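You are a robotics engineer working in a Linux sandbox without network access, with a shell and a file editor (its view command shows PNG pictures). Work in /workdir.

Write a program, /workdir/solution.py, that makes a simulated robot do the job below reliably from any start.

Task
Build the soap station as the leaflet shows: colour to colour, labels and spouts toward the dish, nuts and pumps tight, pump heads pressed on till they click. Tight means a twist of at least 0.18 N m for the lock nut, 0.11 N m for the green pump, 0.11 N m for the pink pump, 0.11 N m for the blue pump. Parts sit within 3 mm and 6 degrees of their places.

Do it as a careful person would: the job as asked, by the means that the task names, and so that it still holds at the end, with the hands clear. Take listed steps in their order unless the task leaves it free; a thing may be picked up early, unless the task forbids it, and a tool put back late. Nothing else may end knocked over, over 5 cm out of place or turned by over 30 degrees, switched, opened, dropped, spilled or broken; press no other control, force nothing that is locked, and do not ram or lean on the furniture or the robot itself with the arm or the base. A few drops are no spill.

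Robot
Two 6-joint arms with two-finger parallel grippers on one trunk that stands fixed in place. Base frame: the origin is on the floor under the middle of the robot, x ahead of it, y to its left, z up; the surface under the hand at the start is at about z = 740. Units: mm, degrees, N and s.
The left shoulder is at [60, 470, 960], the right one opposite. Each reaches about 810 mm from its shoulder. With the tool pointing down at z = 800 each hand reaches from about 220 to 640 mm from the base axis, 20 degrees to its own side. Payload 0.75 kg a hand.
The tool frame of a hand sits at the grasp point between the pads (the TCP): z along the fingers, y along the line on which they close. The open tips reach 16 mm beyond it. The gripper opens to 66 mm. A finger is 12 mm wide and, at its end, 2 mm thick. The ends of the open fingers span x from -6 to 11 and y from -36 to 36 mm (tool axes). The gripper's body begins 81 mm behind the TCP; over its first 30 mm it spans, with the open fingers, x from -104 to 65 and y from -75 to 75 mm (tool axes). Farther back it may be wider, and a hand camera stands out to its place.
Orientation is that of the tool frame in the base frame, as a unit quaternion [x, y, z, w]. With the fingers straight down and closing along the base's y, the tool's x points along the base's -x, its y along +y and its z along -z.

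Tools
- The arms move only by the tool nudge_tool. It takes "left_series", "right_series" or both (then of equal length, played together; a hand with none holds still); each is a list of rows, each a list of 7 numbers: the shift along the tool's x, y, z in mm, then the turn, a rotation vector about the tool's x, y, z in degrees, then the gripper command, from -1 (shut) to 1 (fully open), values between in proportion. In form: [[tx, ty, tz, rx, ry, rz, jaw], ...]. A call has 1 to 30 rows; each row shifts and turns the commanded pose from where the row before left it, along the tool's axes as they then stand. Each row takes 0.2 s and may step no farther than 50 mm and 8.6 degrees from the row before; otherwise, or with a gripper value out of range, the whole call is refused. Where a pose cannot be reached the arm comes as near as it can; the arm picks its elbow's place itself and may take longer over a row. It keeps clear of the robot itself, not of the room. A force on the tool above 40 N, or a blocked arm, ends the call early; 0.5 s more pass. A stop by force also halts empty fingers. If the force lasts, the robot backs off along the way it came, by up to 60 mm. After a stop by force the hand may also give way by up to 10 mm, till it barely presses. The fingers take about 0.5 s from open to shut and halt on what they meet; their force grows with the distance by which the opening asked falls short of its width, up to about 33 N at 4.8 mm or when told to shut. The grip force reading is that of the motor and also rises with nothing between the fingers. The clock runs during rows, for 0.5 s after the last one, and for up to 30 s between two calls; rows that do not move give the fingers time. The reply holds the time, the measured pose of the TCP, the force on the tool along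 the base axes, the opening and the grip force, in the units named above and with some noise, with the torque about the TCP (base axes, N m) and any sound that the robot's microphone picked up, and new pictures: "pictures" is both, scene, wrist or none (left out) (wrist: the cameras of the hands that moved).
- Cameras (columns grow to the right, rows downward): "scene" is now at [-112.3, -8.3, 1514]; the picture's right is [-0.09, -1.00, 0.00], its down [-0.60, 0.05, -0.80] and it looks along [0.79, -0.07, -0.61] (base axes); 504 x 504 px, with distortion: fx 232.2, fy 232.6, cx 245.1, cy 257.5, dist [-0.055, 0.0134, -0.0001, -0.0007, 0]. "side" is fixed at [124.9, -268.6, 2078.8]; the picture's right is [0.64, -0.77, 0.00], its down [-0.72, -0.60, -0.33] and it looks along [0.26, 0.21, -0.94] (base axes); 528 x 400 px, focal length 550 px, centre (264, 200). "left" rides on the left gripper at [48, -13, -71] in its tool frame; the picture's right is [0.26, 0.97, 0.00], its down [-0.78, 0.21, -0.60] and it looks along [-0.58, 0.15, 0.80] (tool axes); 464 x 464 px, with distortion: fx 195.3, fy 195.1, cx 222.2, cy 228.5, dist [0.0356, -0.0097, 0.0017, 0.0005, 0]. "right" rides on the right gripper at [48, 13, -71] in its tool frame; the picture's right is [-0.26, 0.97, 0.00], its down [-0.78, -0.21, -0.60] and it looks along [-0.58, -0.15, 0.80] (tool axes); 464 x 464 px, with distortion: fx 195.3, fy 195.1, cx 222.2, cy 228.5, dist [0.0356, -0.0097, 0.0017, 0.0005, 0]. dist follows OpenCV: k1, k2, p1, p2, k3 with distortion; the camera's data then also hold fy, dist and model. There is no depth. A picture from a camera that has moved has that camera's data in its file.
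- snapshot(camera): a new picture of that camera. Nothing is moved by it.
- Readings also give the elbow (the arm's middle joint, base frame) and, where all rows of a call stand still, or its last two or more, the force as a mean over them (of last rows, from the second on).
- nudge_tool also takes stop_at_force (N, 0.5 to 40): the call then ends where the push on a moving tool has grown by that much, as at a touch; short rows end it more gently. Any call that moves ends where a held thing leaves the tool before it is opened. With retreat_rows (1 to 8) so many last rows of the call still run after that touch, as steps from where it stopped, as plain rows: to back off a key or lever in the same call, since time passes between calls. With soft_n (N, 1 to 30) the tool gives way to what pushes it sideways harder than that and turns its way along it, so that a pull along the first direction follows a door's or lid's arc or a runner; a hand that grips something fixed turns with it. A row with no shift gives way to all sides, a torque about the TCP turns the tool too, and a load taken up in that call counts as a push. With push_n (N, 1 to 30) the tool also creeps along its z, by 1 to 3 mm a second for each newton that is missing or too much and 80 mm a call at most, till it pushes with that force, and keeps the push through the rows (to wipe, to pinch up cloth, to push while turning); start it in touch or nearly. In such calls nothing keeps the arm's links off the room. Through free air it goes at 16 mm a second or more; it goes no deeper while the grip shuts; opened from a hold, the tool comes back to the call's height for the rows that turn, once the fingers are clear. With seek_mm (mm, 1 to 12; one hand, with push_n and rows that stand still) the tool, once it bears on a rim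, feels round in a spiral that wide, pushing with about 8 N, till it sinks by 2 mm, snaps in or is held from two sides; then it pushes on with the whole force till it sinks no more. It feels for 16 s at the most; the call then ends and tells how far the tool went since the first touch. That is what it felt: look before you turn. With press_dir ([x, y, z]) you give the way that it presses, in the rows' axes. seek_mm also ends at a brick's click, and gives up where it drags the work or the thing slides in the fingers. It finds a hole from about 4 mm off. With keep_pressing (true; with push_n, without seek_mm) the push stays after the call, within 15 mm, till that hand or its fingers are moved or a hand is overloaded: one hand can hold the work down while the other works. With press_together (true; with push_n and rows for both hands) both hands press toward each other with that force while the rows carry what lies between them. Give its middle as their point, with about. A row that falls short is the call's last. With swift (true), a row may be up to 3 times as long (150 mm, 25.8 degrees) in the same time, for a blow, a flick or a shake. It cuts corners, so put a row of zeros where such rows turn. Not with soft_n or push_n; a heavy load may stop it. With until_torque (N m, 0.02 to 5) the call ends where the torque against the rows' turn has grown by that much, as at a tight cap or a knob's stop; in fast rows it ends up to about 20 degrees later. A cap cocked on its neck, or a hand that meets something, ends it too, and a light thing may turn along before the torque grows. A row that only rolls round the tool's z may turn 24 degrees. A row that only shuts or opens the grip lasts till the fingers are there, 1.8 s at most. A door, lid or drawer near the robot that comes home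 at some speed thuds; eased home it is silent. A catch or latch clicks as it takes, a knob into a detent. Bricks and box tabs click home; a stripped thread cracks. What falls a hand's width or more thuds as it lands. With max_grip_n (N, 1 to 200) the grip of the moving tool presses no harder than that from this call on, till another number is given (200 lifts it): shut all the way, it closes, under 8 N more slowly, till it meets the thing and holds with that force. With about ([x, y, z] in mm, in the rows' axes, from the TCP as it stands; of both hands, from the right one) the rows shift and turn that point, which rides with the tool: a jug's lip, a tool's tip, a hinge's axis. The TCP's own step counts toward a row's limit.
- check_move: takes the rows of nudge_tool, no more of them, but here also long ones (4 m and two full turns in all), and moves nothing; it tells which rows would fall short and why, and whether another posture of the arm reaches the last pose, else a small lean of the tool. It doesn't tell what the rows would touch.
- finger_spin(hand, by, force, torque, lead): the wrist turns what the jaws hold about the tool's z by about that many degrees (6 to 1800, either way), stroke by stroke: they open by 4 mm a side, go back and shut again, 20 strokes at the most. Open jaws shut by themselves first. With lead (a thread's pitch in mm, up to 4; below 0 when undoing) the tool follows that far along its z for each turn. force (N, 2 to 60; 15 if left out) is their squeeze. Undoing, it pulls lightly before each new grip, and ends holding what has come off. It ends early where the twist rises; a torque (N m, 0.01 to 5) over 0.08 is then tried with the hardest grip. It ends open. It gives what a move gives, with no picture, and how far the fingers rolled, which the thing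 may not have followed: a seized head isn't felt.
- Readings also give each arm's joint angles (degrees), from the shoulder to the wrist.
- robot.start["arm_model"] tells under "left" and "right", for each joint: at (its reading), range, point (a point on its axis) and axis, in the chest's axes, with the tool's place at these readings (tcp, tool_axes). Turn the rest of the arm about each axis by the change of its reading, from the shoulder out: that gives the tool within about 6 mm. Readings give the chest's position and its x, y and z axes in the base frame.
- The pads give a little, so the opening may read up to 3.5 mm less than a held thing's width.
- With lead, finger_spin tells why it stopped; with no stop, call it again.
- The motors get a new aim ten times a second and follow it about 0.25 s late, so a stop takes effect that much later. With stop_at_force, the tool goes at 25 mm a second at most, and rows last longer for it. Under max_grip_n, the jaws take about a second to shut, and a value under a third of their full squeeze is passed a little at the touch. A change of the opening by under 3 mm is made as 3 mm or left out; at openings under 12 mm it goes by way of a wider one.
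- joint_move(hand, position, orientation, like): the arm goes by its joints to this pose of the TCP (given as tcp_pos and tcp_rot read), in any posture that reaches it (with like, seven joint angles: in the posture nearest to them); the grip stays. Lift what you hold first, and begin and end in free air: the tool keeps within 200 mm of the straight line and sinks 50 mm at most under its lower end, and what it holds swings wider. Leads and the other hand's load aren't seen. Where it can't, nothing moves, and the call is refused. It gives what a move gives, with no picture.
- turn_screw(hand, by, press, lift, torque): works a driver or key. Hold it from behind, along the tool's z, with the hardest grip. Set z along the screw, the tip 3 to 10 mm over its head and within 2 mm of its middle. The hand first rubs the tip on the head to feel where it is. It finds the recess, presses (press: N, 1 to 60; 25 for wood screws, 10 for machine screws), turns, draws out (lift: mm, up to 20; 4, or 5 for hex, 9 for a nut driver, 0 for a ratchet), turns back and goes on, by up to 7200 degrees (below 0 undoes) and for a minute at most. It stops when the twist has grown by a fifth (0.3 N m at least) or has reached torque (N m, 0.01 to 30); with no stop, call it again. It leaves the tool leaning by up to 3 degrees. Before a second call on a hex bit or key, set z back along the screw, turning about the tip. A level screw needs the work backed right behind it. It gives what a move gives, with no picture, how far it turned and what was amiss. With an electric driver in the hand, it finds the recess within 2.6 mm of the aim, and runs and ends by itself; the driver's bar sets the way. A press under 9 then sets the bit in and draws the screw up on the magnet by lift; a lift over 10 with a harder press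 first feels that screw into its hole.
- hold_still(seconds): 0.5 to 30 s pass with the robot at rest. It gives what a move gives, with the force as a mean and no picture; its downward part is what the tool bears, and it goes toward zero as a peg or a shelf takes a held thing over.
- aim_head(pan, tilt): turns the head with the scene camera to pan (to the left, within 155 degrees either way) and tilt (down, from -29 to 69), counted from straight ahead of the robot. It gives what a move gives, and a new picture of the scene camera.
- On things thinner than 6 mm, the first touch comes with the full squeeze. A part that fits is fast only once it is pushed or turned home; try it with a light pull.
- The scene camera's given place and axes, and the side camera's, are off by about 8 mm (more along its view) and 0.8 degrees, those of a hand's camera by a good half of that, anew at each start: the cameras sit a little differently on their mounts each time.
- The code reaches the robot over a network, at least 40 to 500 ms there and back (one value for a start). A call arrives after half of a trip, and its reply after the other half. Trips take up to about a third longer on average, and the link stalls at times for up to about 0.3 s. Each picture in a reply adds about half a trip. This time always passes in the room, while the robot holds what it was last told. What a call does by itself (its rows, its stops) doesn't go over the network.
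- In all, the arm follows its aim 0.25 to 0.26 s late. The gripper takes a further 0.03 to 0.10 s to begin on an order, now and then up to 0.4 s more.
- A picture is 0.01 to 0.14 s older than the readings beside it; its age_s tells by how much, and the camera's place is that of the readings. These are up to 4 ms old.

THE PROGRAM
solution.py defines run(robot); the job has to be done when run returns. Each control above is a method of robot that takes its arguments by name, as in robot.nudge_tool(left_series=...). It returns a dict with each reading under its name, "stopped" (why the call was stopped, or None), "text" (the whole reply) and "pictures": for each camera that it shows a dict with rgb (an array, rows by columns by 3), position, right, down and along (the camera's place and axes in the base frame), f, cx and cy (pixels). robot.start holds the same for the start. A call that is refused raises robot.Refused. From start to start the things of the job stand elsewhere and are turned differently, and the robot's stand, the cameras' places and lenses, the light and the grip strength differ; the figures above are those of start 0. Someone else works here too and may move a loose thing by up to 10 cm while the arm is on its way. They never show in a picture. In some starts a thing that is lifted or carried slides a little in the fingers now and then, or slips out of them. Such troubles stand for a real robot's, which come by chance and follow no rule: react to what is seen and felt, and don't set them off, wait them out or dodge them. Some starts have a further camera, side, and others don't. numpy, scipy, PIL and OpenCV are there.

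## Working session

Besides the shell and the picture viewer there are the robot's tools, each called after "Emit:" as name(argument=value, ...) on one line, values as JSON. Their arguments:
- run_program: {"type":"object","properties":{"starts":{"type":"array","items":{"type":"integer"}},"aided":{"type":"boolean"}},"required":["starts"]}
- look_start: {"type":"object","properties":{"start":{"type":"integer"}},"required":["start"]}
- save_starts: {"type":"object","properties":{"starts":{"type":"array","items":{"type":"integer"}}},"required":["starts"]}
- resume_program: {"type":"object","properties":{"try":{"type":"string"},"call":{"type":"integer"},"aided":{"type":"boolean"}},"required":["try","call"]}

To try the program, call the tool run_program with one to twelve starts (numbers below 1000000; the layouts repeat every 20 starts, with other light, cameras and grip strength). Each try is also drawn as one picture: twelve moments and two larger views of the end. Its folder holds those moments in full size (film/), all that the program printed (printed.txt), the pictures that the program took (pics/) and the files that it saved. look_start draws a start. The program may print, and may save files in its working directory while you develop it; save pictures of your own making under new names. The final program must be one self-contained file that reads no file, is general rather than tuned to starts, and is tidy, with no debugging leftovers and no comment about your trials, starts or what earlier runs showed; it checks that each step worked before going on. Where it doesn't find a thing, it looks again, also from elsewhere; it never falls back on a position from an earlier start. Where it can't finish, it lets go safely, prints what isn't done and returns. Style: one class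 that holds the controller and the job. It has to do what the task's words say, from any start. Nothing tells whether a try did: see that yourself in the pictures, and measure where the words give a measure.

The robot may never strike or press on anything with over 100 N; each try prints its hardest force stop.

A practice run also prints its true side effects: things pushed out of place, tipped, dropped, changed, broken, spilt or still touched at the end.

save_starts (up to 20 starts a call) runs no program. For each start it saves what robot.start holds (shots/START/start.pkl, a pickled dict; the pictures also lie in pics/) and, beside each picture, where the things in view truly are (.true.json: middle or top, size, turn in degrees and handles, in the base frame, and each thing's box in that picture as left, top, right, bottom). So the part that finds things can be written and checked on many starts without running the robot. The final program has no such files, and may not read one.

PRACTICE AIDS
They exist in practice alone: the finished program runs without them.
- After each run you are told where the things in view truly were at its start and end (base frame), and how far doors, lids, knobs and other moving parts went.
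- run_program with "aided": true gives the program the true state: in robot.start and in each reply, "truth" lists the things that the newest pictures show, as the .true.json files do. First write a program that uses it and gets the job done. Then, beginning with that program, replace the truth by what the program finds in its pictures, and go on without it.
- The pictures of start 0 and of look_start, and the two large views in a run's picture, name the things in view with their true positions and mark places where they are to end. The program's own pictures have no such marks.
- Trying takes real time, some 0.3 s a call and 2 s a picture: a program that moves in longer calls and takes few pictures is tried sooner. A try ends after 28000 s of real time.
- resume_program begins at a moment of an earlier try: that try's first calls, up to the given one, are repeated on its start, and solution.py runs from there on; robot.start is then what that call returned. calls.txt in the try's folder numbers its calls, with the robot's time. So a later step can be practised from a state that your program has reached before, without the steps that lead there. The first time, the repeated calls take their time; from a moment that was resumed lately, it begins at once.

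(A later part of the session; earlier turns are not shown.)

```bash
cd /workdir && cat src/b_xsearch.py src/c_things.py src/d_arm.py
```

```text
# ---------------------------------------------------------------- finding a thing anywhere


def edge_field(views, grid, z, cue):
    """The edges that the views show at height z, as complex numbers over a grid; of twice the angle where either contrast will do."""
    total, count = 0, 0
    for view in views:
        points = place(inv(view.pose), np.dstack([grid, np.full(grid.shape[:2], z)]))
        uv = pixels(view, points)
        free = (1 - lookup(view.covered, uv, 1)) * (points[..., 2] > 10)
        down, across = np.gradient(lookup(blurred(view, 1.0), uv) @ np.float32(cue[:3]))
        slope = down + 1j * across
        total = total + free * slope / (np.abs(slope) + 0.3) * (slope / (np.abs(slope) + 1e-6) if cue[3] else 1)
        count = count + free
    return (total / np.maximum(count, 0.6 * len(views))).astype(np.complex64)


def likely_poses(views, model, rest, centre, radius, cell):
    """Yields the poses, like rest but turned and within radius of centre, where a model's outline from above shows best."""
    outline = Record(edges=model.edges.copy(), planes=model.planes)
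    outer, crease = outline.edges[:, 13:17], outline.edges[:, 17:]
    crease[crease.any(1)] = outer[crease.any(1) & ((outer * crease).sum(1) < 0)] = EITHER
    points, _, inward, cues = visible_edges(outline, place(inv(rest), 5000 * Z))
    points, inward = place(rest, points), unit((inward @ rest[:3, :3].T)[:, :2]) @ (1, 1j)
    pick = slice(None, None, len(points) // 70 + 1)
    spots, levels, inward, cues = points[pick, :2] @ (1, 1j) / cell, (points[pick, 2] / 3).round() * 3, inward[pick], cues[pick]
    inner, margin = int(radius / cell), int(np.abs(spots).max()) + 2
    steps = cell * np.arange(-inner - margin, inner + margin + 1)
    grid = np.dstack(np.meshgrid(centre[0] + steps, centre[1] + steps, indexing='ij'))
    field = functools.cache(lambda z, cue: edge_field(views, grid, z, cue))
    period = model.period if rest[2, 2] > 0.9 else 360
    yaws = np.linspace(0, period, int(period * RAD * margin / 2.5) + 1, endpoint=False)
    scores = np.zeros((len(yaws), 2 * inner + 1, 2 * inner + 1), np.float32)
    for score, spin in zip(scores, np.exp(1j * yaws * RAD)):
        for spot, z, normal, cue in zip(spots * spin, levels, inward * spin, cues):
            i, j = margin + round(spot.real), margin + round(spot.imag)
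            part = field(z, tuple(cue))[i:i + len(score), j:j + len(score)]
            score += (part * np.complex64(normal ** -(1 + cue[3]))).real
    for _ in range(60):
        k, i, j = np.unravel_index(scores.argmax(), scores.shape)
        yield upright(*grid[margin + i, margin + j], 0, yaws[k]) @ rest
        scores[np.abs(wrap(yaws - yaws[k], period or 360)) < 25, max(i - 2, 0):i + 3, max(j - 2, 0):j + 3] = -np.inf


def fit_views(views, model, pose, sigmas, others):
    """Fits a model to several pictures at once; tells the pose, and the share and number of outline samples found."""
    cov, jitter = spread(sigmas, frame(pose[:3, :3].T)), spread((0.7, 0.7, 0.7, 0.3, 0.3, 0.3))
    start, doubt = pose, cov
    for _ in range(2):
        info, pull, fits = inv(cov), -inv(cov) @ untwist(inv(start) @ pose), []
        for view in views:
            camera = inv(view.pose)
            fit = fit_pose(view, model, camera @ pose, doubt + jitter, [(other, camera @ at) for other, at in others])
            trust = inv(np.eye(6) + fit.info @ jitter)
            info, pull = info + trust @ fit.info, pull + trust @ (fit.info @ untwist(inv(camera @ pose) @ fit.pose) + fit.pull)
            fits.append(fit)
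        pose, doubt = pose @ twist(np.linalg.solve(info, pull)), inv(info)
    count = sum(fit.count for fit in fits)
    return Record(pose=pose, count=count, share=count / (sum(fit.shown for fit in fits) + 10))


def fit_freely(views, model, pose, others):
    """The best fit to several pictures near a pose, however the thing leans."""
    seeds = [pose]
    for view in views[-4:]:
        camera, doubt = inv(view.pose), spread((5, 5, 4, 4, 4, 4))
        seeds.append(view.pose @ search_pose(view, model, camera @ pose, doubt, [(other, camera @ at) for other, at in others]))
    return max((fit_views(views, model, seed, (2.5, 2.5, 3, 5, 5, 3), others) for seed in seeds), key=lambda fit: fit.share)


def label_evidence(views, pose, hue, others):
    """Above zero as far as the views show a label on a bottle's front face, below zero as far as they show none."""
    levels = np.repeat([12, 16, 20, 76, 78, 35, 42, 49, 56, 63], 5)
    spots, evidence = place(pose, np.c_[np.tile(np.linspace(-11, 11, 5), 10), np.full(50, -22.2), levels]), 0.0
    for view in views:
        camera, facing = inv(view.pose), unit(view.pose[:3, 3] - spots[37]) @ -pose[:3, 1]
        clear = in_sight(view, place(camera, spots), [(model, camera @ at) for model, at in others])
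        if facing > 0.12 and clear[:25].sum() > 3 and clear[25:].sum() > 6:
            colours = lookup(view.rgb, pixels(view, place(camera, spots))[None])[0]
            tint = colours @ hue[:3] / (colours.mean(1) + 1) * 100
            plain, middle = np.median(tint[:25][clear[:25]]), np.median(tint[25:][clear[25:]])
            if plain > 1:
                evidence += np.clip(1.2 - 2 * middle / plain, -1, 1) * min(facing / 0.3, 1) * min(clear[25:].mean() * 2, 1)
    return evidence
# ---------------------------------------------------------------- the gripper and the things of the job

TABLE, TRAY_FLOOR, TALLEST = 740.0, 744.0, 125.0
TIP = 16.0
COLOURS = ('green', 'pink', 'blue')
POCKETS, POSTS, ROW = (-57.0, 0.0, 57.0), (-106.0, 106.0), 35.0
BAR_TOP, STAND_HALF = 105.0, np.array([120.0, 65.0])
STAND_LEVELS = (8, 14, 21, 28)  # heights over a tray's floor at which a fallen thing may lie on the stand
STAND_FEET = np.array([(x, y, 0.0) for x in (-105, 105) for y in (-50, 50)])


def finger_model(side):
    """One finger of the shut gripper, in the tool frame."""
    near, far, heel, root = np.array([(9.8, -0.8, 13.7), (-0.5, -0.8, 13.7), (20.75, 21, -39), (-23.85, 5.3, -55)]) * (1, side, 1)
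    ridge, spine = near + np.outer((0.05, 0.7), heel - near), far + np.outer((0.04, 0.8), root - far)
    edges = [edge(*ridge, unit((1, 0, -1)), unit((0.4, 0, 1)), DARK, step=1.5),
             edge(*spine, X, -X - 0.3 * side * Y, DARK, step=1.5),
             edge(near - X, far + X, -Z, Z - side * Y, DARK, step=1.5)]
    cuts = (((-0.5, 9.5), (-0.5, 2), TIP), ((-18.5, 20.5), (4, 21), -39))
    blade = [(x, side * y, z) for xs, ys, z in cuts for x in xs for y in ys]
    return shape(edges, [solid(blade), box((-24, 24), (side * 4, side * 26), (-81, -39))])


def stand_model():
    edges = [rectangle((-119.8, 119.8), (5.15, 64.85), 32, 1, BRIGHT, BRIGHT),
             edge((-119, -64.85, 18), (119, -64.85, 18), Z, -Y, BRIGHT, BRIGHT),
             rectangle((-76.25, 76.25), (-57.1, -10.8), 18, 1, FAINT, FAINT, hole=True)]
    edges += [rectangle((x - 22.95, x + 22.95), (ROW - 22.95, ROW + 22.95), 32, 1, BRIGHT, BRIGHT, hole=True)
              for x in POCKETS]
    solids = [box((-120, 120), (-65, 65), (4, 12)), box((-120, 120), (-65, -57), (4, 18)),
              box((-120, 120), (-11, 5), (4, 18)), box((-120, 120), (5, 12), (4, 32)), box((-120, 120), (58, 65), (4, 32))]
    for x in POSTS:
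        s = np.sign(x)
        edges += [edge((s * 119.8, -64, 18), (s * 119.8, 4, 18), Z, s * X, BRIGHT, BRIGHT),
                  barrel(x, ROW, (36, 95), 6, EITHER), barrel(x, ROW, (101, 116), 3.75, EITHER)]
        solids += [box((s * 76.3, s * 120), (-65, 5), (4, 18)), box((s * 80, s * 120), (5, 65), (4, 32)),
                   box((s * 23, s * 34), (5, 65), (4, 32)), cylinder(x, ROW, (32, 97), 6), cylinder(x, ROW, (97, 119), 3.75)]
    return shape(edges, solids, period=360)


def dish_model():
    length, width = (-75, 75), (-22, 22)
    return shape([rectangle(length, width, 15.8, 1, BRIGHT, BRIGHT, radius=0.9, corner=6)], [box(length, width, (0, 16))], period=180)


def grid_model():
    length, edges, solids = (-71, 71), [], [box((-71, 71), (-18, 18), (17, 20))]
    for s in (-1, 1):
        rail = sorted((s * 18, s * 15.6))
        edges += [edge((-70, s * 18, z), (70, s * 18, z), face * Z, s * Y, DARK, FAINT, step=4) for z, face in ((20, 1), (0, -1))]
        edges += [corners(length, rail, (1, 16), DARK, step=1), edge((s * 71, -18, 20), (s * 71, 18, 20), Z, s * X, EITHER, step=1.5)]
        edges += [edge((s * x, -12, 20), (s * x, 12, 20), Z, s * X, NONE, FAINT, step=8) for x in np.linspace(-67.45, 71, 18)]
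        solids.append(box(length, rail, (0, 20)))
    return shape(edges, solids, period=180)


def bar_model():
    length, width = (-118.9, 118.9), (-18.9, 18.9)
    holes = [(x, 12.1) for x in POCKETS] + [(x, 4.75) for x in POSTS]
    return shape([rectangle(length, width, 7.9, 1, WOOD, BRIGHT), rectangle(length, width, 0, -1, WOOD)]
                 + [ring(np.array([x, 0, 7.9]), radius, 1, WOOD, BRIGHT, hole=True) for x, radius in holes],
                 [box(length, width, (0, 8))], period=180)


def supports_model():
    """The blocks under the bar, in its frame."""
    return shape([np.zeros((0, 21))], [box((s * 62, s * 88), (-25, 25), (-12, -2)) for s in (-1, 1)], period=180)


def nut_model():
    return shape([ring(Z * 18.6, 12.3, 1, EITHER, rounding=2, step=1.5), ring(ORIGIN, 12.3, -1, EITHER, step=1.5),
                  ring(Z * 18.6, 10.7, 1, NONE, BRIGHT, step=2), barrel(0, 0, (2, 16), 12.3, EITHER, step=1.5)],
                 [cylinder(0, 0, (0, 18.6), 12.3)], period=0)


def bottle_model(colour):
    hue, side = HUE[colour], (-21.85, 21.85)
    label = [edge((-16, side[0], z), (16, side[0], z), -Y, s * Z, hue, hue) for s, z in ((1, 26), (-1, 68.8))]
    label += [edge((s * 16.9, side[0], 27), (s * 16.9, side[0], 68), -Y, -s * X, hue, hue) for s in (-1, 1)]
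    return shape([corners(side, side, (5, 78), hue, 3.5), rectangle(side, side, 83.15, 1, hue, radius=3.5, corner=5),
                  rectangle(side, side, 0, -1, hue, radius=3.5, corner=5), barrel(0, 0, (92, 110), 11.1, hue),
                  ring(Z * 112.3, 11.1, 1, hue, rounding=1), ring(Z * 110.5, 7.55, 1, BRIGHT, BRIGHT, hole=True, step=2), *label],
                 [box((-21.5, 21.5), (-21.5, 21.5), (0, 83)), cylinder(0, 0, (83, 111.5), 11)], period=360)


def pump_model(colour):
    hue = HUE[colour]
    return shape([ring(Z * 18.4, 15.05, 1, hue, rounding=1.5, step=1.5), ring(ORIGIN, 15.05, -1, hue, step=1.5),
                  barrel(0, 0, (1, 16), 15.05, hue, 1.5), barrel(0, 0, (20, 27), 7.5, EITHER, 1.5),
                  ring(Z * 27.15, 7.5, 1, EITHER), barrel(0, 0, (29, 36), 3.75, EITHER, 1.5),
                  ring(Z * 38.2, 3.75, 1, EITHER, rounding=1),
                  barrel(0, 0, (-16, -2), 5.5, EITHER, 3), barrel(0, 0, (-68, -21), 2.5, EITHER, 4)],
                 [cylinder(0, 0, (0, 18.4), 15), cylinder(0, 0, (18, 27), 7.5), cylinder(0, 0, (27, 38), 3.75),
                  cylinder(0, 0, (-17, 0), 5.5), cylinder(0, 0, (-70, -17), 2.5)], period=0)


def head_model(colour):
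    hue, levels = HUE[colour], ((1, 15.6), (-1, 14))
    spout = [edge((s, -52, z), (s, -13, z), face * Z, s * X, hue, radius=2, step=1.5) for s in (-1, 1) for face, z in levels]
    spout += [edge((-2, -52, z), (2, -52, z), face * Z, -Y, hue, radius=2, step=1.5) for face, z in levels]
    return shape([ring(Z * 17.5, 11.4, 1, hue, rounding=1.5, step=1.5), ring(ORIGIN, 11.4, -1, hue, step=1.5),
                  barrel(0, 0, (1, 15), 11.4, hue, 1.5), *spout],
                 [cylinder(0, 0, (0, 17.5), 11.4), box((-3, 3), (-54, -10), (12, 17.5))], period=360)


def tray_model(rack):
    edges = [rectangle((-134.2, 134.2), (-114, 114), 14.3, 1, EITHER, radius=2, corner=12, step=5)]
    solids = [box((s * 129, s * 134), (-114, 114), (0, 14.5)) for s in (-1, 1)]
    solids += [box((-134, 134), (s * 109, s * 114), (0, 14.5)) for s in (-1, 1)]
    if rack:
        across, along = (-54.4, -18.4), (-97, 97)
        edges += [rectangle(across, along, 78, 1, EITHER, EITHER), rectangle(across, along, 64, -1, EITHER, corner=10)]
        solids += [box(across, along, (64, 78))] + [box(across, (s * 89, s * 97), (4, 64)) for s in (-1, 1)]
    return shape(edges, solids, period=360 if rack else 180)


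def leaflet_model():
    up, face = np.array([(0.445, 0, 0.896), (-0.896, 0, 0.445)])
    a, b, c, d = outline = np.array([-210 * Y, 210 * Y, 210 * Y + 297 * up, -210 * Y + 297 * up])
    sides = ((a, b, -up), (b, (b + c) / 2, Y), (a, (a + d) / 2, -Y))
    return shape([edge(start, end, face, 0.1 * out - face, BRIGHT, step=8) for start, end, out in sides],
                 [solid([*outline, *outline + X])], period=360)


@functools.cache
def model_of(name):
    first, *rest = name.split()
    if first in COLOURS:
        return {'bottle': bottle_model, 'pump': pump_model, 'head': head_model}[rest[0]](first)
    if rest == ['tray']:
        return tray_model(first == 'bottle')
    return {'stand': stand_model, 'dish': dish_model, 'grid': grid_model, 'bar': bar_model, 'nut': nut_model,
            'leaflet': leaflet_model, 'supports': supports_model}[first]()
# ---------------------------------------------------------------- what an arm can do

JOINT_LOW, JOINT_HIGH = np.array([-120, -30, 18, -100, 12, -168]), np.array([120, 78, 150, 100, 122, 168])
STIFFNESS = np.array([43, 265, 227, 10.4, 37, 10.4]) * 1000 * RAD * RAD  # N mm of work per square degree
ARM_ERRORS = (0.6, 0.4, 0.4, 2.2, 2.2, 2.2, 4.5, 4.5, 7, 0.5, 0.5, 0.5, 5, 5, 6, 0.3, 0.3, 0.3)  # joints, camera, shoulder
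STROKE, TORQUE_NOISE, THREAD_DRAG, UPRIGHT, DETOUR = 290.0, 0.035, 0.04, np.eye(4), 8.0
SLIDES = (0, 0, 1), (0.1, 1.5, 1), (1, 5, 1), (4, 7, 12)  # share of a thing's slack, penalty on its fit, number of starts
FINGERS = {side: finger_model(side) for side in (-1, 1)}
PALM = shape([np.zeros((0, 21))], [box((-28, 28), (-78, 78), (-110, -64)), box((-108, -20), (-29, 29), (-138, -79)),
                                   box((20, 68), (-29, 29), (-94, -58)), box((-38, 38), (-38, 38), (-225, -105))])
PLINTH = np.array([(190, y, z) for y in range(-600, 600, 5) for z in (810, 835)])  # the front edge of the robot's own stand
FOREARM_BODY = shape([np.zeros((0, 21))], [cylinder(0, 0, (-FOREARM, 30), 42)])


def sag(q):
    """How far the joints come to rest beyond their aims under the arm's weight."""
    return np.array([0, 0.45 + 1.2 * np.sin(q[1] * RAD), 0.55, 0, 0, 0])


def friction(q):
    """How far an aim has to lead before its joint moves."""
    return np.array([0.26, 0.4 + 0.5 * np.sin(q[1] * RAD), 0.42, 0.1, 0.13, 0.25])


def effort(q):
    """How awkward a posture is; infinite beyond the joints' limits."""
    room = np.minimum(q - JOINT_LOW, JOINT_HIGH - q)
    cost = (np.maximum(1 - room / (10, 10, 27, 60, 25, 30), 0) ** 2) @ (1, 1, 6, 2, 2, 2) + np.abs(q[..., 5]) / 300
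    return np.where(room.min(-1) < 0, np.inf, cost + np.maximum(30 - q[..., 2], 0) ** 2 / 12)


def pointing(point, yaw, tilt=0.0, lean=0.0):
    """The tool at a point, fingers down, its camera looking toward yaw, its fingers tilted that way too."""
    return upright(*point, yaw) @ turn(X, lean) @ turn(Y, 180 - tilt)


def pinch(point, yaw, tilt=0.0):
    """The tool's pose for holding with the ends of the pads, the fingertips reaching down to a point."""
    rise = 6 * abs(np.cos(tilt * RAD)) + 9.8 * max(np.sin(tilt * RAD), 0)
    return pointing(point + rise * Z, yaw, tilt) @ shift(z=6 - TIP)


def withdrawn(tool, height, back=0):
    """A tool pose moved away from a grip: up to back mm along the fingers, then as nearly upward as the plane between them allows."""
    back = min(back, height)
    return shift(*(height - back) * unit(Z - tool[:3, 1] * tool[2, 1])) @ tool @ shift(z=-back)


def fingers_at(width):
    return [(model, shift(y=side * width / 2)) for side, model in FINGERS.items()]


def hand_at(tool, width):
    return [(model, tool @ pose) for model, pose in fingers_at(width)] + [(PALM, tool)]


def eased(steps):
    """The shares of a way after each row, with a gentle start and end."""
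    sizes = np.r_[0.4, np.ones(max(int(np.ceil(steps - 0.8)), 0)), 0.4] if steps > 0.4 else np.ones(1)
    return np.cumsum(sizes) / sizes.sum()


def gap_to(points, bodies, limit):
    """The least distance, up to limit, between points and bodies, given as (model, pose)."""
    for model, pose in bodies:
        ends = place(pose, model.corners)
        near = points[points[:, 2] > ends[:, 2].min() - limit]
        near = near[((near > ends.min(0) - limit) & (near < ends.max(0) + limit)).all(1)]
        if len(near):
            limit = min(limit, distances(model.planes, place(inv(pose), near)).min())
        if limit < -5:
            break
    return limit


def crowding(tool, width, points, least=0.0, back=0):
    """How near the hand comes to these points on its way down to a tool pose; infinite if nearer than least."""
    gap = gap_to(points, [body for z in (0, 15, 40, 70) for body in hand_at(withdrawn(tool, z, back), width + 8)], 6)
    return np.inf if gap < least else 3 * (1 - gap / 6) ** 2 + 2 * max(-1.5 - gap, 0)


def apart(first, second):
    """How far the stand's feet lie apart at two of its poses."""
    return norm((place(first, STAND_FEET) - place(second, STAND_FEET))[:, :2], axis=1).max()


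def grips(width, low, yaws, at=(0, 0), tilts=range(-40, 51, 10), cost=0.0):
    """Ways to hold a thing, in its frame: across this width, with the fingertips low mm above its foot."""
    return [Record(pose=pinch(np.array([*at, low]), yaw, tilt), width=width, tilt=tilt, cost=cost, back=0) for yaw in yaws for tilt in tilts]


def long_grips(width, low):
    return [grip for x in (0, -30, 30) for grip in grips(width, low, LENGTHWISE, (x, 0), cost=abs(x) / 30)]


def tall_grips(width, low):
    """Ways to hold a tall round thing; those cost more in which the hand's camera sees it end on."""
    return [grip for tilt in ANY_TILT for grip in grips(width, low, ROUND, tilts=[tilt], cost=max(2.5 - abs(tilt + 34) / 9, 0))]


def side_grips(width, height, cost, step=10):
    """Ways to hold a lying thing across its axis, this far along it."""
    return [Record(pose=upright(0, 0, height, yaw) @ turn(Y, 180 - tilt) @ shift(z=5 - TIP), width=width, tilt=tilt, cost=cost, back=0)
            for yaw in range(0, 360, step) for side in (-1, 1) for tilt in side * np.arange(50, 131, 20)]


def rim_grips(thickness, radius, cost):
    """Ways to hold a lying disc by its faces, the fingertips reaching in to this radius, even under something."""
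    return [Record(pose=upright(0, 0, thickness / 2, yaw) @ turn(X, side) @ shift(z=-radius - TIP), width=thickness, tilt=90, cost=cost, back=35)
            for yaw in range(0, 360, 5) for side in (-90, 90)]


def handling(lift, entry, home, ways, poses=(UPRIGHT,), rest=0.0, twist=0.0, travel=0.0, makeshifts=(), plain=0.52, seeks=0, firmness=1.0):
    """lift: the rise that frees a thing; entry, home and rest: how far above its seat it meets its opening, is surely
    in it and comes to lie; poses: how it may stand or lie on a floor; twist and travel: what its thread takes;
    makeshifts: grips that serve only to move it to a better place; plain: the share of its outline that must show;
    seeks: how often the hand may feel round with it; firmness: how far it is trusted not to slide in the fingers."""
    play = (0.4, 0.4, 2.5, 0.3, 0.3, 0.5) if twist else (0.8, 0.8, 2.5, 1.5, 1.5, 6) if rest else (1.2, 1.2, 0.4, 0.3, 0.3, 1.5)
    return Record(lift=lift, entry=entry, home=home, rest=rest, twist=twist, travel=travel, grips=ways, poses=poses,
                  makeshifts=makeshifts, plain=plain, seeks=seeks, firmness=firmness, play=play)


def lying(radius):
    return shift(z=radius) @ turn(Y, 90)


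ROUND, LENGTHWISE, ANY_TILT = range(0, 360, 15), (0, 180), range(-120, 121, 10)
KINDS = {
    'dish': handling(30, 6, 1.2, long_grips(44, 7.5), plain=0.68, seeks=2),
    'grid': handling(30, 11.8, 2.4, long_grips(36, 12.5)),
    'bottle': handling(35, 20, 2.5, tall_grips(22, 88), [UPRIGHT, lying(21.85)], firmness=0.35,
                       makeshifts=side_grips(43.7, 30, 2, 90) + side_grips(43.7, 55, 1.5, 90)),
    'bar': handling(40, 27.5, 2.5, long_grips(37.8, 0), [UPRIGHT, shift(z=12)]),
    'nut': handling(30, 14, 11.2, grips(24.6, 3, ROUND, tilts=ANY_TILT), [UPRIGHT, lying(12.3)], rest=7.7, twist=0.18, travel=2200),
    'pump': handling(95, 15.3, 11, tall_grips(30, 3), [shift(z=74), lying(15)], rest=6, twist=0.11, travel=720,
                     makeshifts=side_grips(15, 27.5, 2) + side_grips(5, -28, 3) + side_grips(5, -60, 3.5) + rim_grips(18.4, 8.5, 2.5)),
    'head': handling(30, 11, 7.9, grips(22.8, 3, (-120, -105, -90, -75, -60))
                     + grips(22.8, 3, (60, 75, 90, 105, 120), cost=0.5), rest=5.5, seeks=2),
}
STAND_GRIPS = [grip for x in (-103, -82, -57, -28, 0, 28, 57, 82, 103) for grip in grips(59.7, 20, LENGTHWISE, (x, ROW), cost=abs(x) / 110)]
STAND_GRIPS += [grip for x in (-100, 100) for grip in grips(40, 20, (-90, 90), (x, ROW), cost=1.5)]


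def kind_of(name):
    return None if name.endswith('tray') else next((KINDS[word] for word in name.split() if word in KINDS), None)


def leaflet_steps(pockets, pumps):
    """The leaflet's panels, each a list of steps, with seats in the stand's frame; hosts are what a thing goes onto.

    pockets tells where each colour goes, pumps in which order the pumps are taken.
    """
    def step(action, name, x, y, z, *hosts):
        return Record(action=action, name=name, seat=shift(x, y, z), hosts=hosts, costs=None, detour=DETOUR, stuck=[],
                      tries=0, mishaps=0, checked=False)

    return [[step('put', 'dish', 0, -34, 12)],
            [step('put', 'grid', 0, -34, 16, 'dish')],
            [step('put', colour + ' bottle', x, ROW, 12) for colour, x in pockets.items()],
            [step('put', 'bar', 0, ROW, 97, *(colour + ' bottle' for colour in pockets))],
            [step(action, f'nut {k + 1}', x, ROW, BAR_TOP) for action in ('put', 'screw') for k, x in enumerate(POSTS)],
            [step(action, colour + ' pump', pockets[colour], ROW, 109, colour + ' bottle') for colour in pumps for action in ('put', 'screw')],
            [step(action, colour + ' head', x, ROW, 136, colour + ' pump')
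             for actions in (('put', 'press'), ('turn',)) for colour, x in pockets.items() for action in actions]]
```

```bash
cd /workdir && cat src/e_core.py
```

```text
class Trouble(Exception):
    """A step did not work."""


class SoapStation:
    """Keeps an estimate of the arms' errors and of where the things are, moves the arms, and does the job."""

    # ------------------------------------------------------------ the estimate

    def __init__(self, robot):
        self.robot, self.things, self.trays, self.rng = robot, {}, [], np.random.default_rng(0)
        self.panels, self.unexplored, self.clicks = [], TALLEST, 0
        self.cov = np.zeros((0, 0))
        self.jitter = self.reserve(np.zeros(6))
        self.arms = [self.make_arm(name, side) for name, side in (('left', 1), ('right', -1))]
        self.read(robot.start)
        for arm in self.arms:
            arm.aim = arm.q - sag(arm.q)

    def reserve(self, sigmas):
        """Makes room in the covariance for further unknowns, and tells their indices."""
        first = len(self.cov)
        self.cov = np.pad(self.cov, (0, len(sigmas)))
        self.cov[first:, first:] = np.diag(np.square(sigmas))
        return np.arange(first, len(self.cov))

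    def make_arm(self, name, side):
        start = self.robot.start
        shoulder = np.array([60.0, 470.0 * side, 0]) + start['chest position']
        sigmas = np.array(ARM_ERRORS)
        if side > 0:
            sigmas[[12, 13, 17]] = 0  # the left shoulder fixes the frame in which things are told
        return Record(name=name, side=side, shoulder=shoulder, base=shift(*shoulder), offset=np.zeros(6),
                      mount=inv(self.tcp(start, name)) @ make_view(start['pictures'][name]).pose,
                      slot=self.reserve(sigmas), lead=np.zeros(6), jaw=1.0, held=None)

    def add_thing(self, name, pose, sigmas):
        """Takes a thing to lie loose at this pose, with these deviations along and about the base's axes."""
        slot = self.things[name].slot if name in self.things else self.reserve(np.zeros(6))
        thing = self.things.setdefault(name, Record(name=name, model=model_of(name), kind=kind_of(name), slot=slot, slips=[]))
        thing.seat, thing.turned, thing.twist, thing.clicked, thing.missed, thing.least = None, 0.0, 0.0, False, False, 0.48
        self.assume(thing, None, pose, sigmas, frame(pose[:3, :3].T))
        return thing

    def assume(self, thing, parent, pose, sigmas, about=np.eye(4)):
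        """Starts afresh on where a thing is: at this pose, in the frame of a parent thing, a hand or the base."""
        thing.parent, thing.pose = parent, pose
        self.renew(thing.slot, 0)
        self.cov[np.ix_(thing.slot, thing.slot)] = spread(sigmas, about)

    def renew(self, slot, sigmas):
        self.cov[slot, :] = self.cov[:, slot] = 0
        self.cov[slot, slot] = np.square(sigmas)

    def loosen(self, slot, sigmas):
        self.cov[slot, slot] += np.square(sigmas)

    def pose_of(self, item):
        """The true pose of a thing or of an arm's tool."""
        if item is None:
            return np.eye(4)
        if hasattr(item, 'shoulder'):
            return self.tool_at(item, item.q)
        return self.pose_of(item.parent) @ item.pose

    @staticmethod
    def tool_at(arm, q):
        return arm.base @ forward(ORIGIN, q + arm.offset)

    @staticmethod
    def joints_for(arm, tool):
        return inverse(ORIGIN, inv(arm.base) @ tool) - arm.offset

    def dependence(self, item):
        """The small motions of a thing or tool, in the base frame, that a unit of each unknown makes."""
        if item is None:
            return np.zeros((6, len(self.cov)))
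        if hasattr(item, 'shoulder'):
            h = self.dependence(None)
            h[:, item.slot[:6]] = adjoint(item.base) @ jacobian(ORIGIN, item.q + item.offset)
            h[:, item.slot[12:]] = adjoint(item.base)
            h[:, self.jitter] = adjoint(self.pose_of(item))
        else:
            h = self.dependence(item.parent)
            h[:, item.slot] = adjoint(self.pose_of(item))
        return h

    def match(self, view, model, pose, dependence, behind=(), doubt=0.0, starts=1):
        """Fits a model, expected at pose, to a hand's picture; doubt is a further covariance of that pose."""
        arm = view.arm
        camera = self.pose_of(arm) @ arm.mount
        h = dependence - self.dependence(arm)
        h[:, arm.slot[6:12]] -= adjoint(camera)
        h = adjoint(inv(pose)) @ h
        expected, cov = inv(camera) @ pose, h @ self.cov @ h.T + spread((0.15,) * 6) + doubt
        fit = best_fit(view, model, expected, cov, [(other, inv(camera) @ at) for other, at in behind], starts)
        fit.h, fit.prior, fit.away = h, cov, untwist(inv(expected) @ fit.pose)
        return fit

    def absorb(self, fit, least):
        """Corrects the estimate by a fit if that is convincing; a fit is lost if the picture speaks against it."""
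        fit.good = fit.share >= least and fit.count >= 14 and fit.off < 5
        fit.lost = not fit.good and fit.shown >= 28
        if fit.good:
            gain = self.cov @ fit.h.T @ inv(np.eye(6) + fit.info @ (fit.prior + spread((0.02 * norm(fit.away),) * 6)))
            self.correct(gain @ (fit.info @ fit.away + fit.pull))
            self.cov -= gain @ fit.info @ fit.h @ self.cov
            self.cov = (self.cov + self.cov.T) / 2
        return fit

    def correct(self, change):
        for arm in self.arms:
            arm.offset = arm.offset + change[arm.slot[:6]]
            arm.mount = arm.mount @ twist(change[arm.slot[6:12]])
            arm.base = arm.base @ twist(change[arm.slot[12:]])
        for thing in self.things.values():
            thing.pose = thing.pose @ twist(change[thing.slot])

    def see(self, view, thing, least=0.5, fixed=False):
        """Measures a thing in the newest picture, allowing that it has crept or slid if it then fits clearly better."""
        known, best = (view, thing.model, self.pose_of(thing), self.dependence(thing), self.bodies(thing)), Record(score=-np.inf)
        held = hasattr(thing.parent, 'shoulder')
        for share, penalty, starts in SLIDES[:1 if fixed else 3 + held]:
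            penalty *= thing.kind.firmness if held else 1
            if best.score < 21 - penalty:
                fit = self.match(*known, share * self.slack(thing), starts)
                fit.score, fit.slid = merit(fit) - penalty, share
                best = max(best, fit, key=lambda fit: fit.score)
        if best.share >= least:
            self.cov[np.ix_(thing.slot, thing.slot)] += best.slid * self.slack(thing)
        return self.absorb(best, least)

    def watch(self, view, *things):
        """Measures these things in a picture; none must be missing from two pictures running."""
        fits = [self.see(view, thing, thing.least) for thing in things]
        for thing, fit in zip(things, fits):
            missed, thing.missed = thing.missed, fit.share < 0.17 and fit.shown >= 14 if thing.kind else fit.lost
            if missed and thing.missed:
                thing.missed = False
                raise Trouble(f'the {thing.name} is not where it was')
        return fits

    def slack(self, thing):
        """The covariance of the ways in which a thing may have slid: in the fingers, on its seat or on the table."""
        if hasattr(thing.parent, 'shoulder'):
            return spread((3, 0.3, 3, 1, 5, 3), inv(thing.pose) @ shift(z=10))
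        if thing.parent is not None:
            return spread(thing.kind.play)
        return spread((5, 5, 0.5, 0.3, 0.3, 4), frame(thing.pose[:3, :3].T))

    def see_fingers(self, view):
        """Measures where the camera sits on the hand, from the outline of the open fingers."""
        arm, bare = view.arm, Record(**{**vars(view), 'covered': 0 * view.covered})
        edges = [np.c_[place(pose, model.edges[:, :3]), model.edges[:, 3:]] for model, pose in fingers_at(arm.width)]
        both = shape(edges, [box((0, 1), (0, 1), (100, 101))])
        return self.absorb(self.match(bare, both, self.pose_of(arm), self.dependence(arm)), 0.75)

    def cover(self, view):
        """Marks the part of a hand's picture that its fingers hide."""
        height, width = view.covered.shape
        uv = np.stack(np.meshgrid(np.arange(1.5, width, 4), np.arange(1.5, height, 4)), -1)
        ends, mask = 150 * rays(view, uv), False
        for model, pose in fingers_at(view.arm.width):
            camera = inv(pose) @ view.arm.mount
            mask = mask | hidden(model.planes, place(camera, ends), camera[:3, 3], 1.5)
        view.covered = cv2.resize(mask.reshape(uv.shape[:2]).astype(np.float32), (width, height))

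    # ------------------------------------------------------------ moving

    @staticmethod
    def tcp(reply, name):
        return frame(Rotation.from_quat(reply[name + '_tcp_rot']).as_matrix(), reply[name + '_tcp_pos'])

    def read(self, reply):
        for arm in self.arms:
            arm.q = inverse(arm.shoulder, self.tcp(reply, arm.name))
            arm.width = reply[arm.name + '_grip_width']
        self.clicks += any(word in reply.get('heard', '') for word in ('snap', 'click'))
        self.reply = reply

    def play(self, arm, aims, look=False, may_stop=False, **options):
        """Sends the arm's aim through these joint angles, one a row, and returns a picture if asked to look."""
        rows, at = [], forward(ORIGIN, arm.aim)
        for aim in [*aims, aims[-1]]:
            goal = forward(ORIGIN, aim)
            step = untwist(inv(at) @ goal)
            count = int(max(norm(step[:3]) / 49, norm(step[3:]) / 8.5)) + 1
            for left in range(count, 0, -1):
                step = untwist(inv(at) @ goal) / left
                rows.append([*map(float, step), arm.jaw])
                at = at @ twist(step)
        arm.aim = aims[-1]
        for first in range(0, len(rows), 30):
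            view = self.nudge(arm, rows[first:first + 30], look and first + 30 >= len(rows), **options)
            if self.reply['stopped']:
                arm.aim, arm.lead = arm.q, np.zeros(6)
                if not may_stop:
                    raise Trouble(f'the {arm.name} arm was stopped: {self.reply["stopped"]}')
                break
        return view

    def nudge(self, arm, rows, look, **options):
        self.read(self.robot.nudge_tool(**{arm.name + '_series': rows}, pictures='wrist' if look else 'none', **options))
        if not look:
            return None
        view = make_view(self.reply['pictures'][arm.name])
        view.arm, view.q = arm, arm.q
        self.cover(view)
        self.renew(self.jitter, (0.2, 0.2, 0.2, 0.08, 0.08, 0.08))
        self.loosen(arm.slot[:6], 0.015)
        if arm.held:
            self.cov[np.ix_(arm.held.slot, arm.held.slot)] += 0.002 * self.slack(arm.held)
        return view

    def follow(self, arm, path, look=False, push=None, loads=None, **options):
        """Moves through joint angles, each aim leading its joint by the friction.

        With push (N) it expects contact at the end; loads are forces and torques to be exerted along the way.
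        """
        aims, aim, last, moved = [], arm.aim, arm.q, np.zeros(6, bool) | (loads is not None)
        for q in path:
            moving = np.abs(q - last) > 0.04
            last = np.where(moving, q, last)
            arm.lead = np.where(moving, np.sign(q - (path[len(aims) - 1] if aims else arm.q)), arm.lead)
            moved |= moving
            aim = np.where(moved, last - sag(q) + arm.lead * friction(q), aim)
            aims.append(aim)
        if loads is not None:
            aims = [aim + self.strain(arm, q, *load) for aim, q, load in zip(aims, path, loads)]
        if push is not None:
            strain = self.strain(arm, path[-1], push)
            aims += [aim + strain * share for share in eased(norm(push) / 3)]
        view = self.play(arm, aims, look, **options)
        if push is None and loads is None:
            rest, band = arm.q - sag(arm.q), friction(arm.q)
            arm.aim = np.where(moved, 0.3 * arm.aim + 0.7 * (rest + arm.lead * band), np.clip(arm.aim, rest - band, rest + band))
        return view

    def strain(self, arm, q, force, torque=ORIGIN):
        """The lead of the aims that makes the tool push with this force (N) and torque (N mm)."""
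        motion = adjoint(inv(shift(*self.tool_at(arm, q)[:3, 3])) @ arm.base) @ jacobian(ORIGIN, q + arm.offset)
        return motion.T @ np.r_[force, torque * RAD] / STIFFNESS

    def line(self, arm, start, goal, pace=25.0):
        """The joint angles along a straight way, at pace mm a row."""
        step = untwist(inv(start) @ goal)
        shares = eased(max(norm(step[:3]) / pace, norm(step[3:]) / min(7, pace / 2)))
        return [self.joints_for(arm, start @ twist(step * share)) for share in shares]

    def swing(self, arm, start, goal, pace):
        """The joint angles along an even way between two postures."""
        tools = [forward(ORIGIN, start + (goal - start) * share) for share in np.linspace(0, 1, 7)]
        steps = np.array([untwist(inv(a) @ b) for a, b in zip(tools, tools[1:])])
        rows = 6 * max(norm(steps[:, :3], axis=1).max() / pace, norm(steps[:, 3:], axis=1).max() / 8)
        return [start + (goal - start) * share for share in eased(rows)]

    def slide(self, arm, goal, pace=25.0, **options):
        return self.follow(arm, self.line(arm, self.pose_of(arm), goal, pace), **options)

    def relax(self, arm):
        """Takes the strain off the joints, so that the hand stays where it is when it lets go."""
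        arm.lead = np.zeros(6)
        self.play(arm, [arm.aim + (arm.q - sag(arm.q) - arm.aim) * share for share in (0.4, 0.8, 1)])

    def look(self, arm):
        return self.play(arm, [arm.aim], look=True)

    def set_jaws(self, arm, width, look=False, **options):
        arm.jaw = float(np.clip(width / 33 - 1, -1, 1))
        return self.play(arm, [arm.aim], look, **options)

    # ------------------------------------------------------------ keeping clear

    def bodies(self, *but):
        return [(thing.model, self.pose_of(thing)) for thing in self.things.values() if all(thing is not other for other in but)]

    def obstacles(self, *but):
        return np.vstack([place(pose, model.skin) for model, pose in self.bodies(*but)] + [PLINTH])

    def clearance(self, arm, q, points, width, limit=20.0, laden=True):
        """The least distance, up to limit, of hand, forearm and load from points and table."""
        frames = [arm.base @ link for link in links(ORIGIN, q + arm.offset)]
        bodies = hand_at(frames[6], width) + ([(arm.held.model, frames[6] @ arm.held.pose)] if arm.held and laden else [])
        height = min(place(pose, model.corners)[:, 2].min() for model, pose in bodies) - self.floor_at(frames[6][:3, 3])
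        return gap_to(points, bodies + [(FOREARM_BODY, frames[3])], min(limit, height - self.unexplored))

    def raised(self, arm, q, level):
        """A posture with the tool as at q but no lower than level, drawn toward the shoulder as far as need be."""
        tool = self.tool_at(arm, q)
        tool[2, 3] = max(tool[2, 3], level)
        inward = unit((arm.shoulder - tool[:3, 3]) * (1, 1, 0))
        for pull in range(0, 200, 10):
            above = self.joints_for(arm, shift(*inward * pull) @ tool)
            if above[2] > min(q[2], 32) - 0.1:
                break
        above[5] = q[5] + wrap(above[5] - q[5])
        return np.clip(above, np.minimum(q, JOINT_LOW), np.maximum(q, JOINT_HIGH))

    def rise(self, arm, height, pace=12.0, **options):
        """Draws the hand up, straight as far as its reach allows."""
        goal = withdrawn(self.pose_of(arm), height)
        path = list(itertools.takewhile(lambda q: q[2] > 14, self.line(arm, self.pose_of(arm), goal, pace)))
        last = path[-1] if path else arm.q
        return self.follow(arm, path + self.swing(arm, last, self.raised(arm, last, goal[2, 3]), pace), **options)

    def travel(self, arm, goal, look=False, margin=14.0):
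        """Goes to a tool pose in free air, by the lowest way that keeps clear of everything."""
        end = self.joints_for(arm, goal)
        points, width = self.obstacles(arm.held), arm.width if arm.held else max(arm.width, 33 * (arm.jaw + 1))
        ends = [(self.tool_at(arm, q)[:3, 3], self.clearance(arm, q, points, width)) for q in (arm.q, end)]

        def spare(q):
            at = self.tool_at(arm, q)[:3, 3]
            needed = min(margin, *(gap - 1.5 + 0.15 * norm(at - point) for point, gap in ends))
            return (self.clearance(arm, q, points, width, margin) - needed) / max(needed - 2, 7)

        best = None
        for level in range(770 if arm.held else 890, 1080, 30):
            stops = [arm.q, self.raised(arm, arm.q, level), self.raised(arm, end, level), end]
            legs = [(a, b) for a, b in zip(stops, stops[1:]) if np.abs(a - b).max() > 0.05] or [(arm.q, end)]
            least = min(spare(q) for a, b in legs for q in self.swing(arm, a, b, 14))
            if best is None or least > best[0]:
                best = least, legs
            if least >= 0:
                break
        if best[0] < -1:
            raise Trouble(f'the {arm.name} arm has no clear way')
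        pace, pause = (25, 2) if arm.held else (44, 0)
        path = [q for a, b in best[1] for q in self.swing(arm, a, b, pace) + [b] * pause]
        return self.follow(arm, path, look)

    def park(self, arm):
        self.travel(arm, pointing(arm.shoulder + (250, 40 * arm.side, 70), 0))

    def make_room(self, arm):
        for other in self.arms:
            if other is not arm and norm(self.pose_of(other)[:2, 3] - other.shoulder[:2]) > 300:
                self.park(other)

    def viewpoint(self, arm, target, distance, yaw, tilt, lean=0.0):
        """The tool pose from which the hand's camera shows a point in the free part of its picture."""
        tool = pointing(ORIGIN, yaw, tilt, lean)
        return shift(*target - place(tool, arm.mount[:3, 3] + distance * unit((-0.33, 0.08 * arm.side, 0.94)))) @ tool
```

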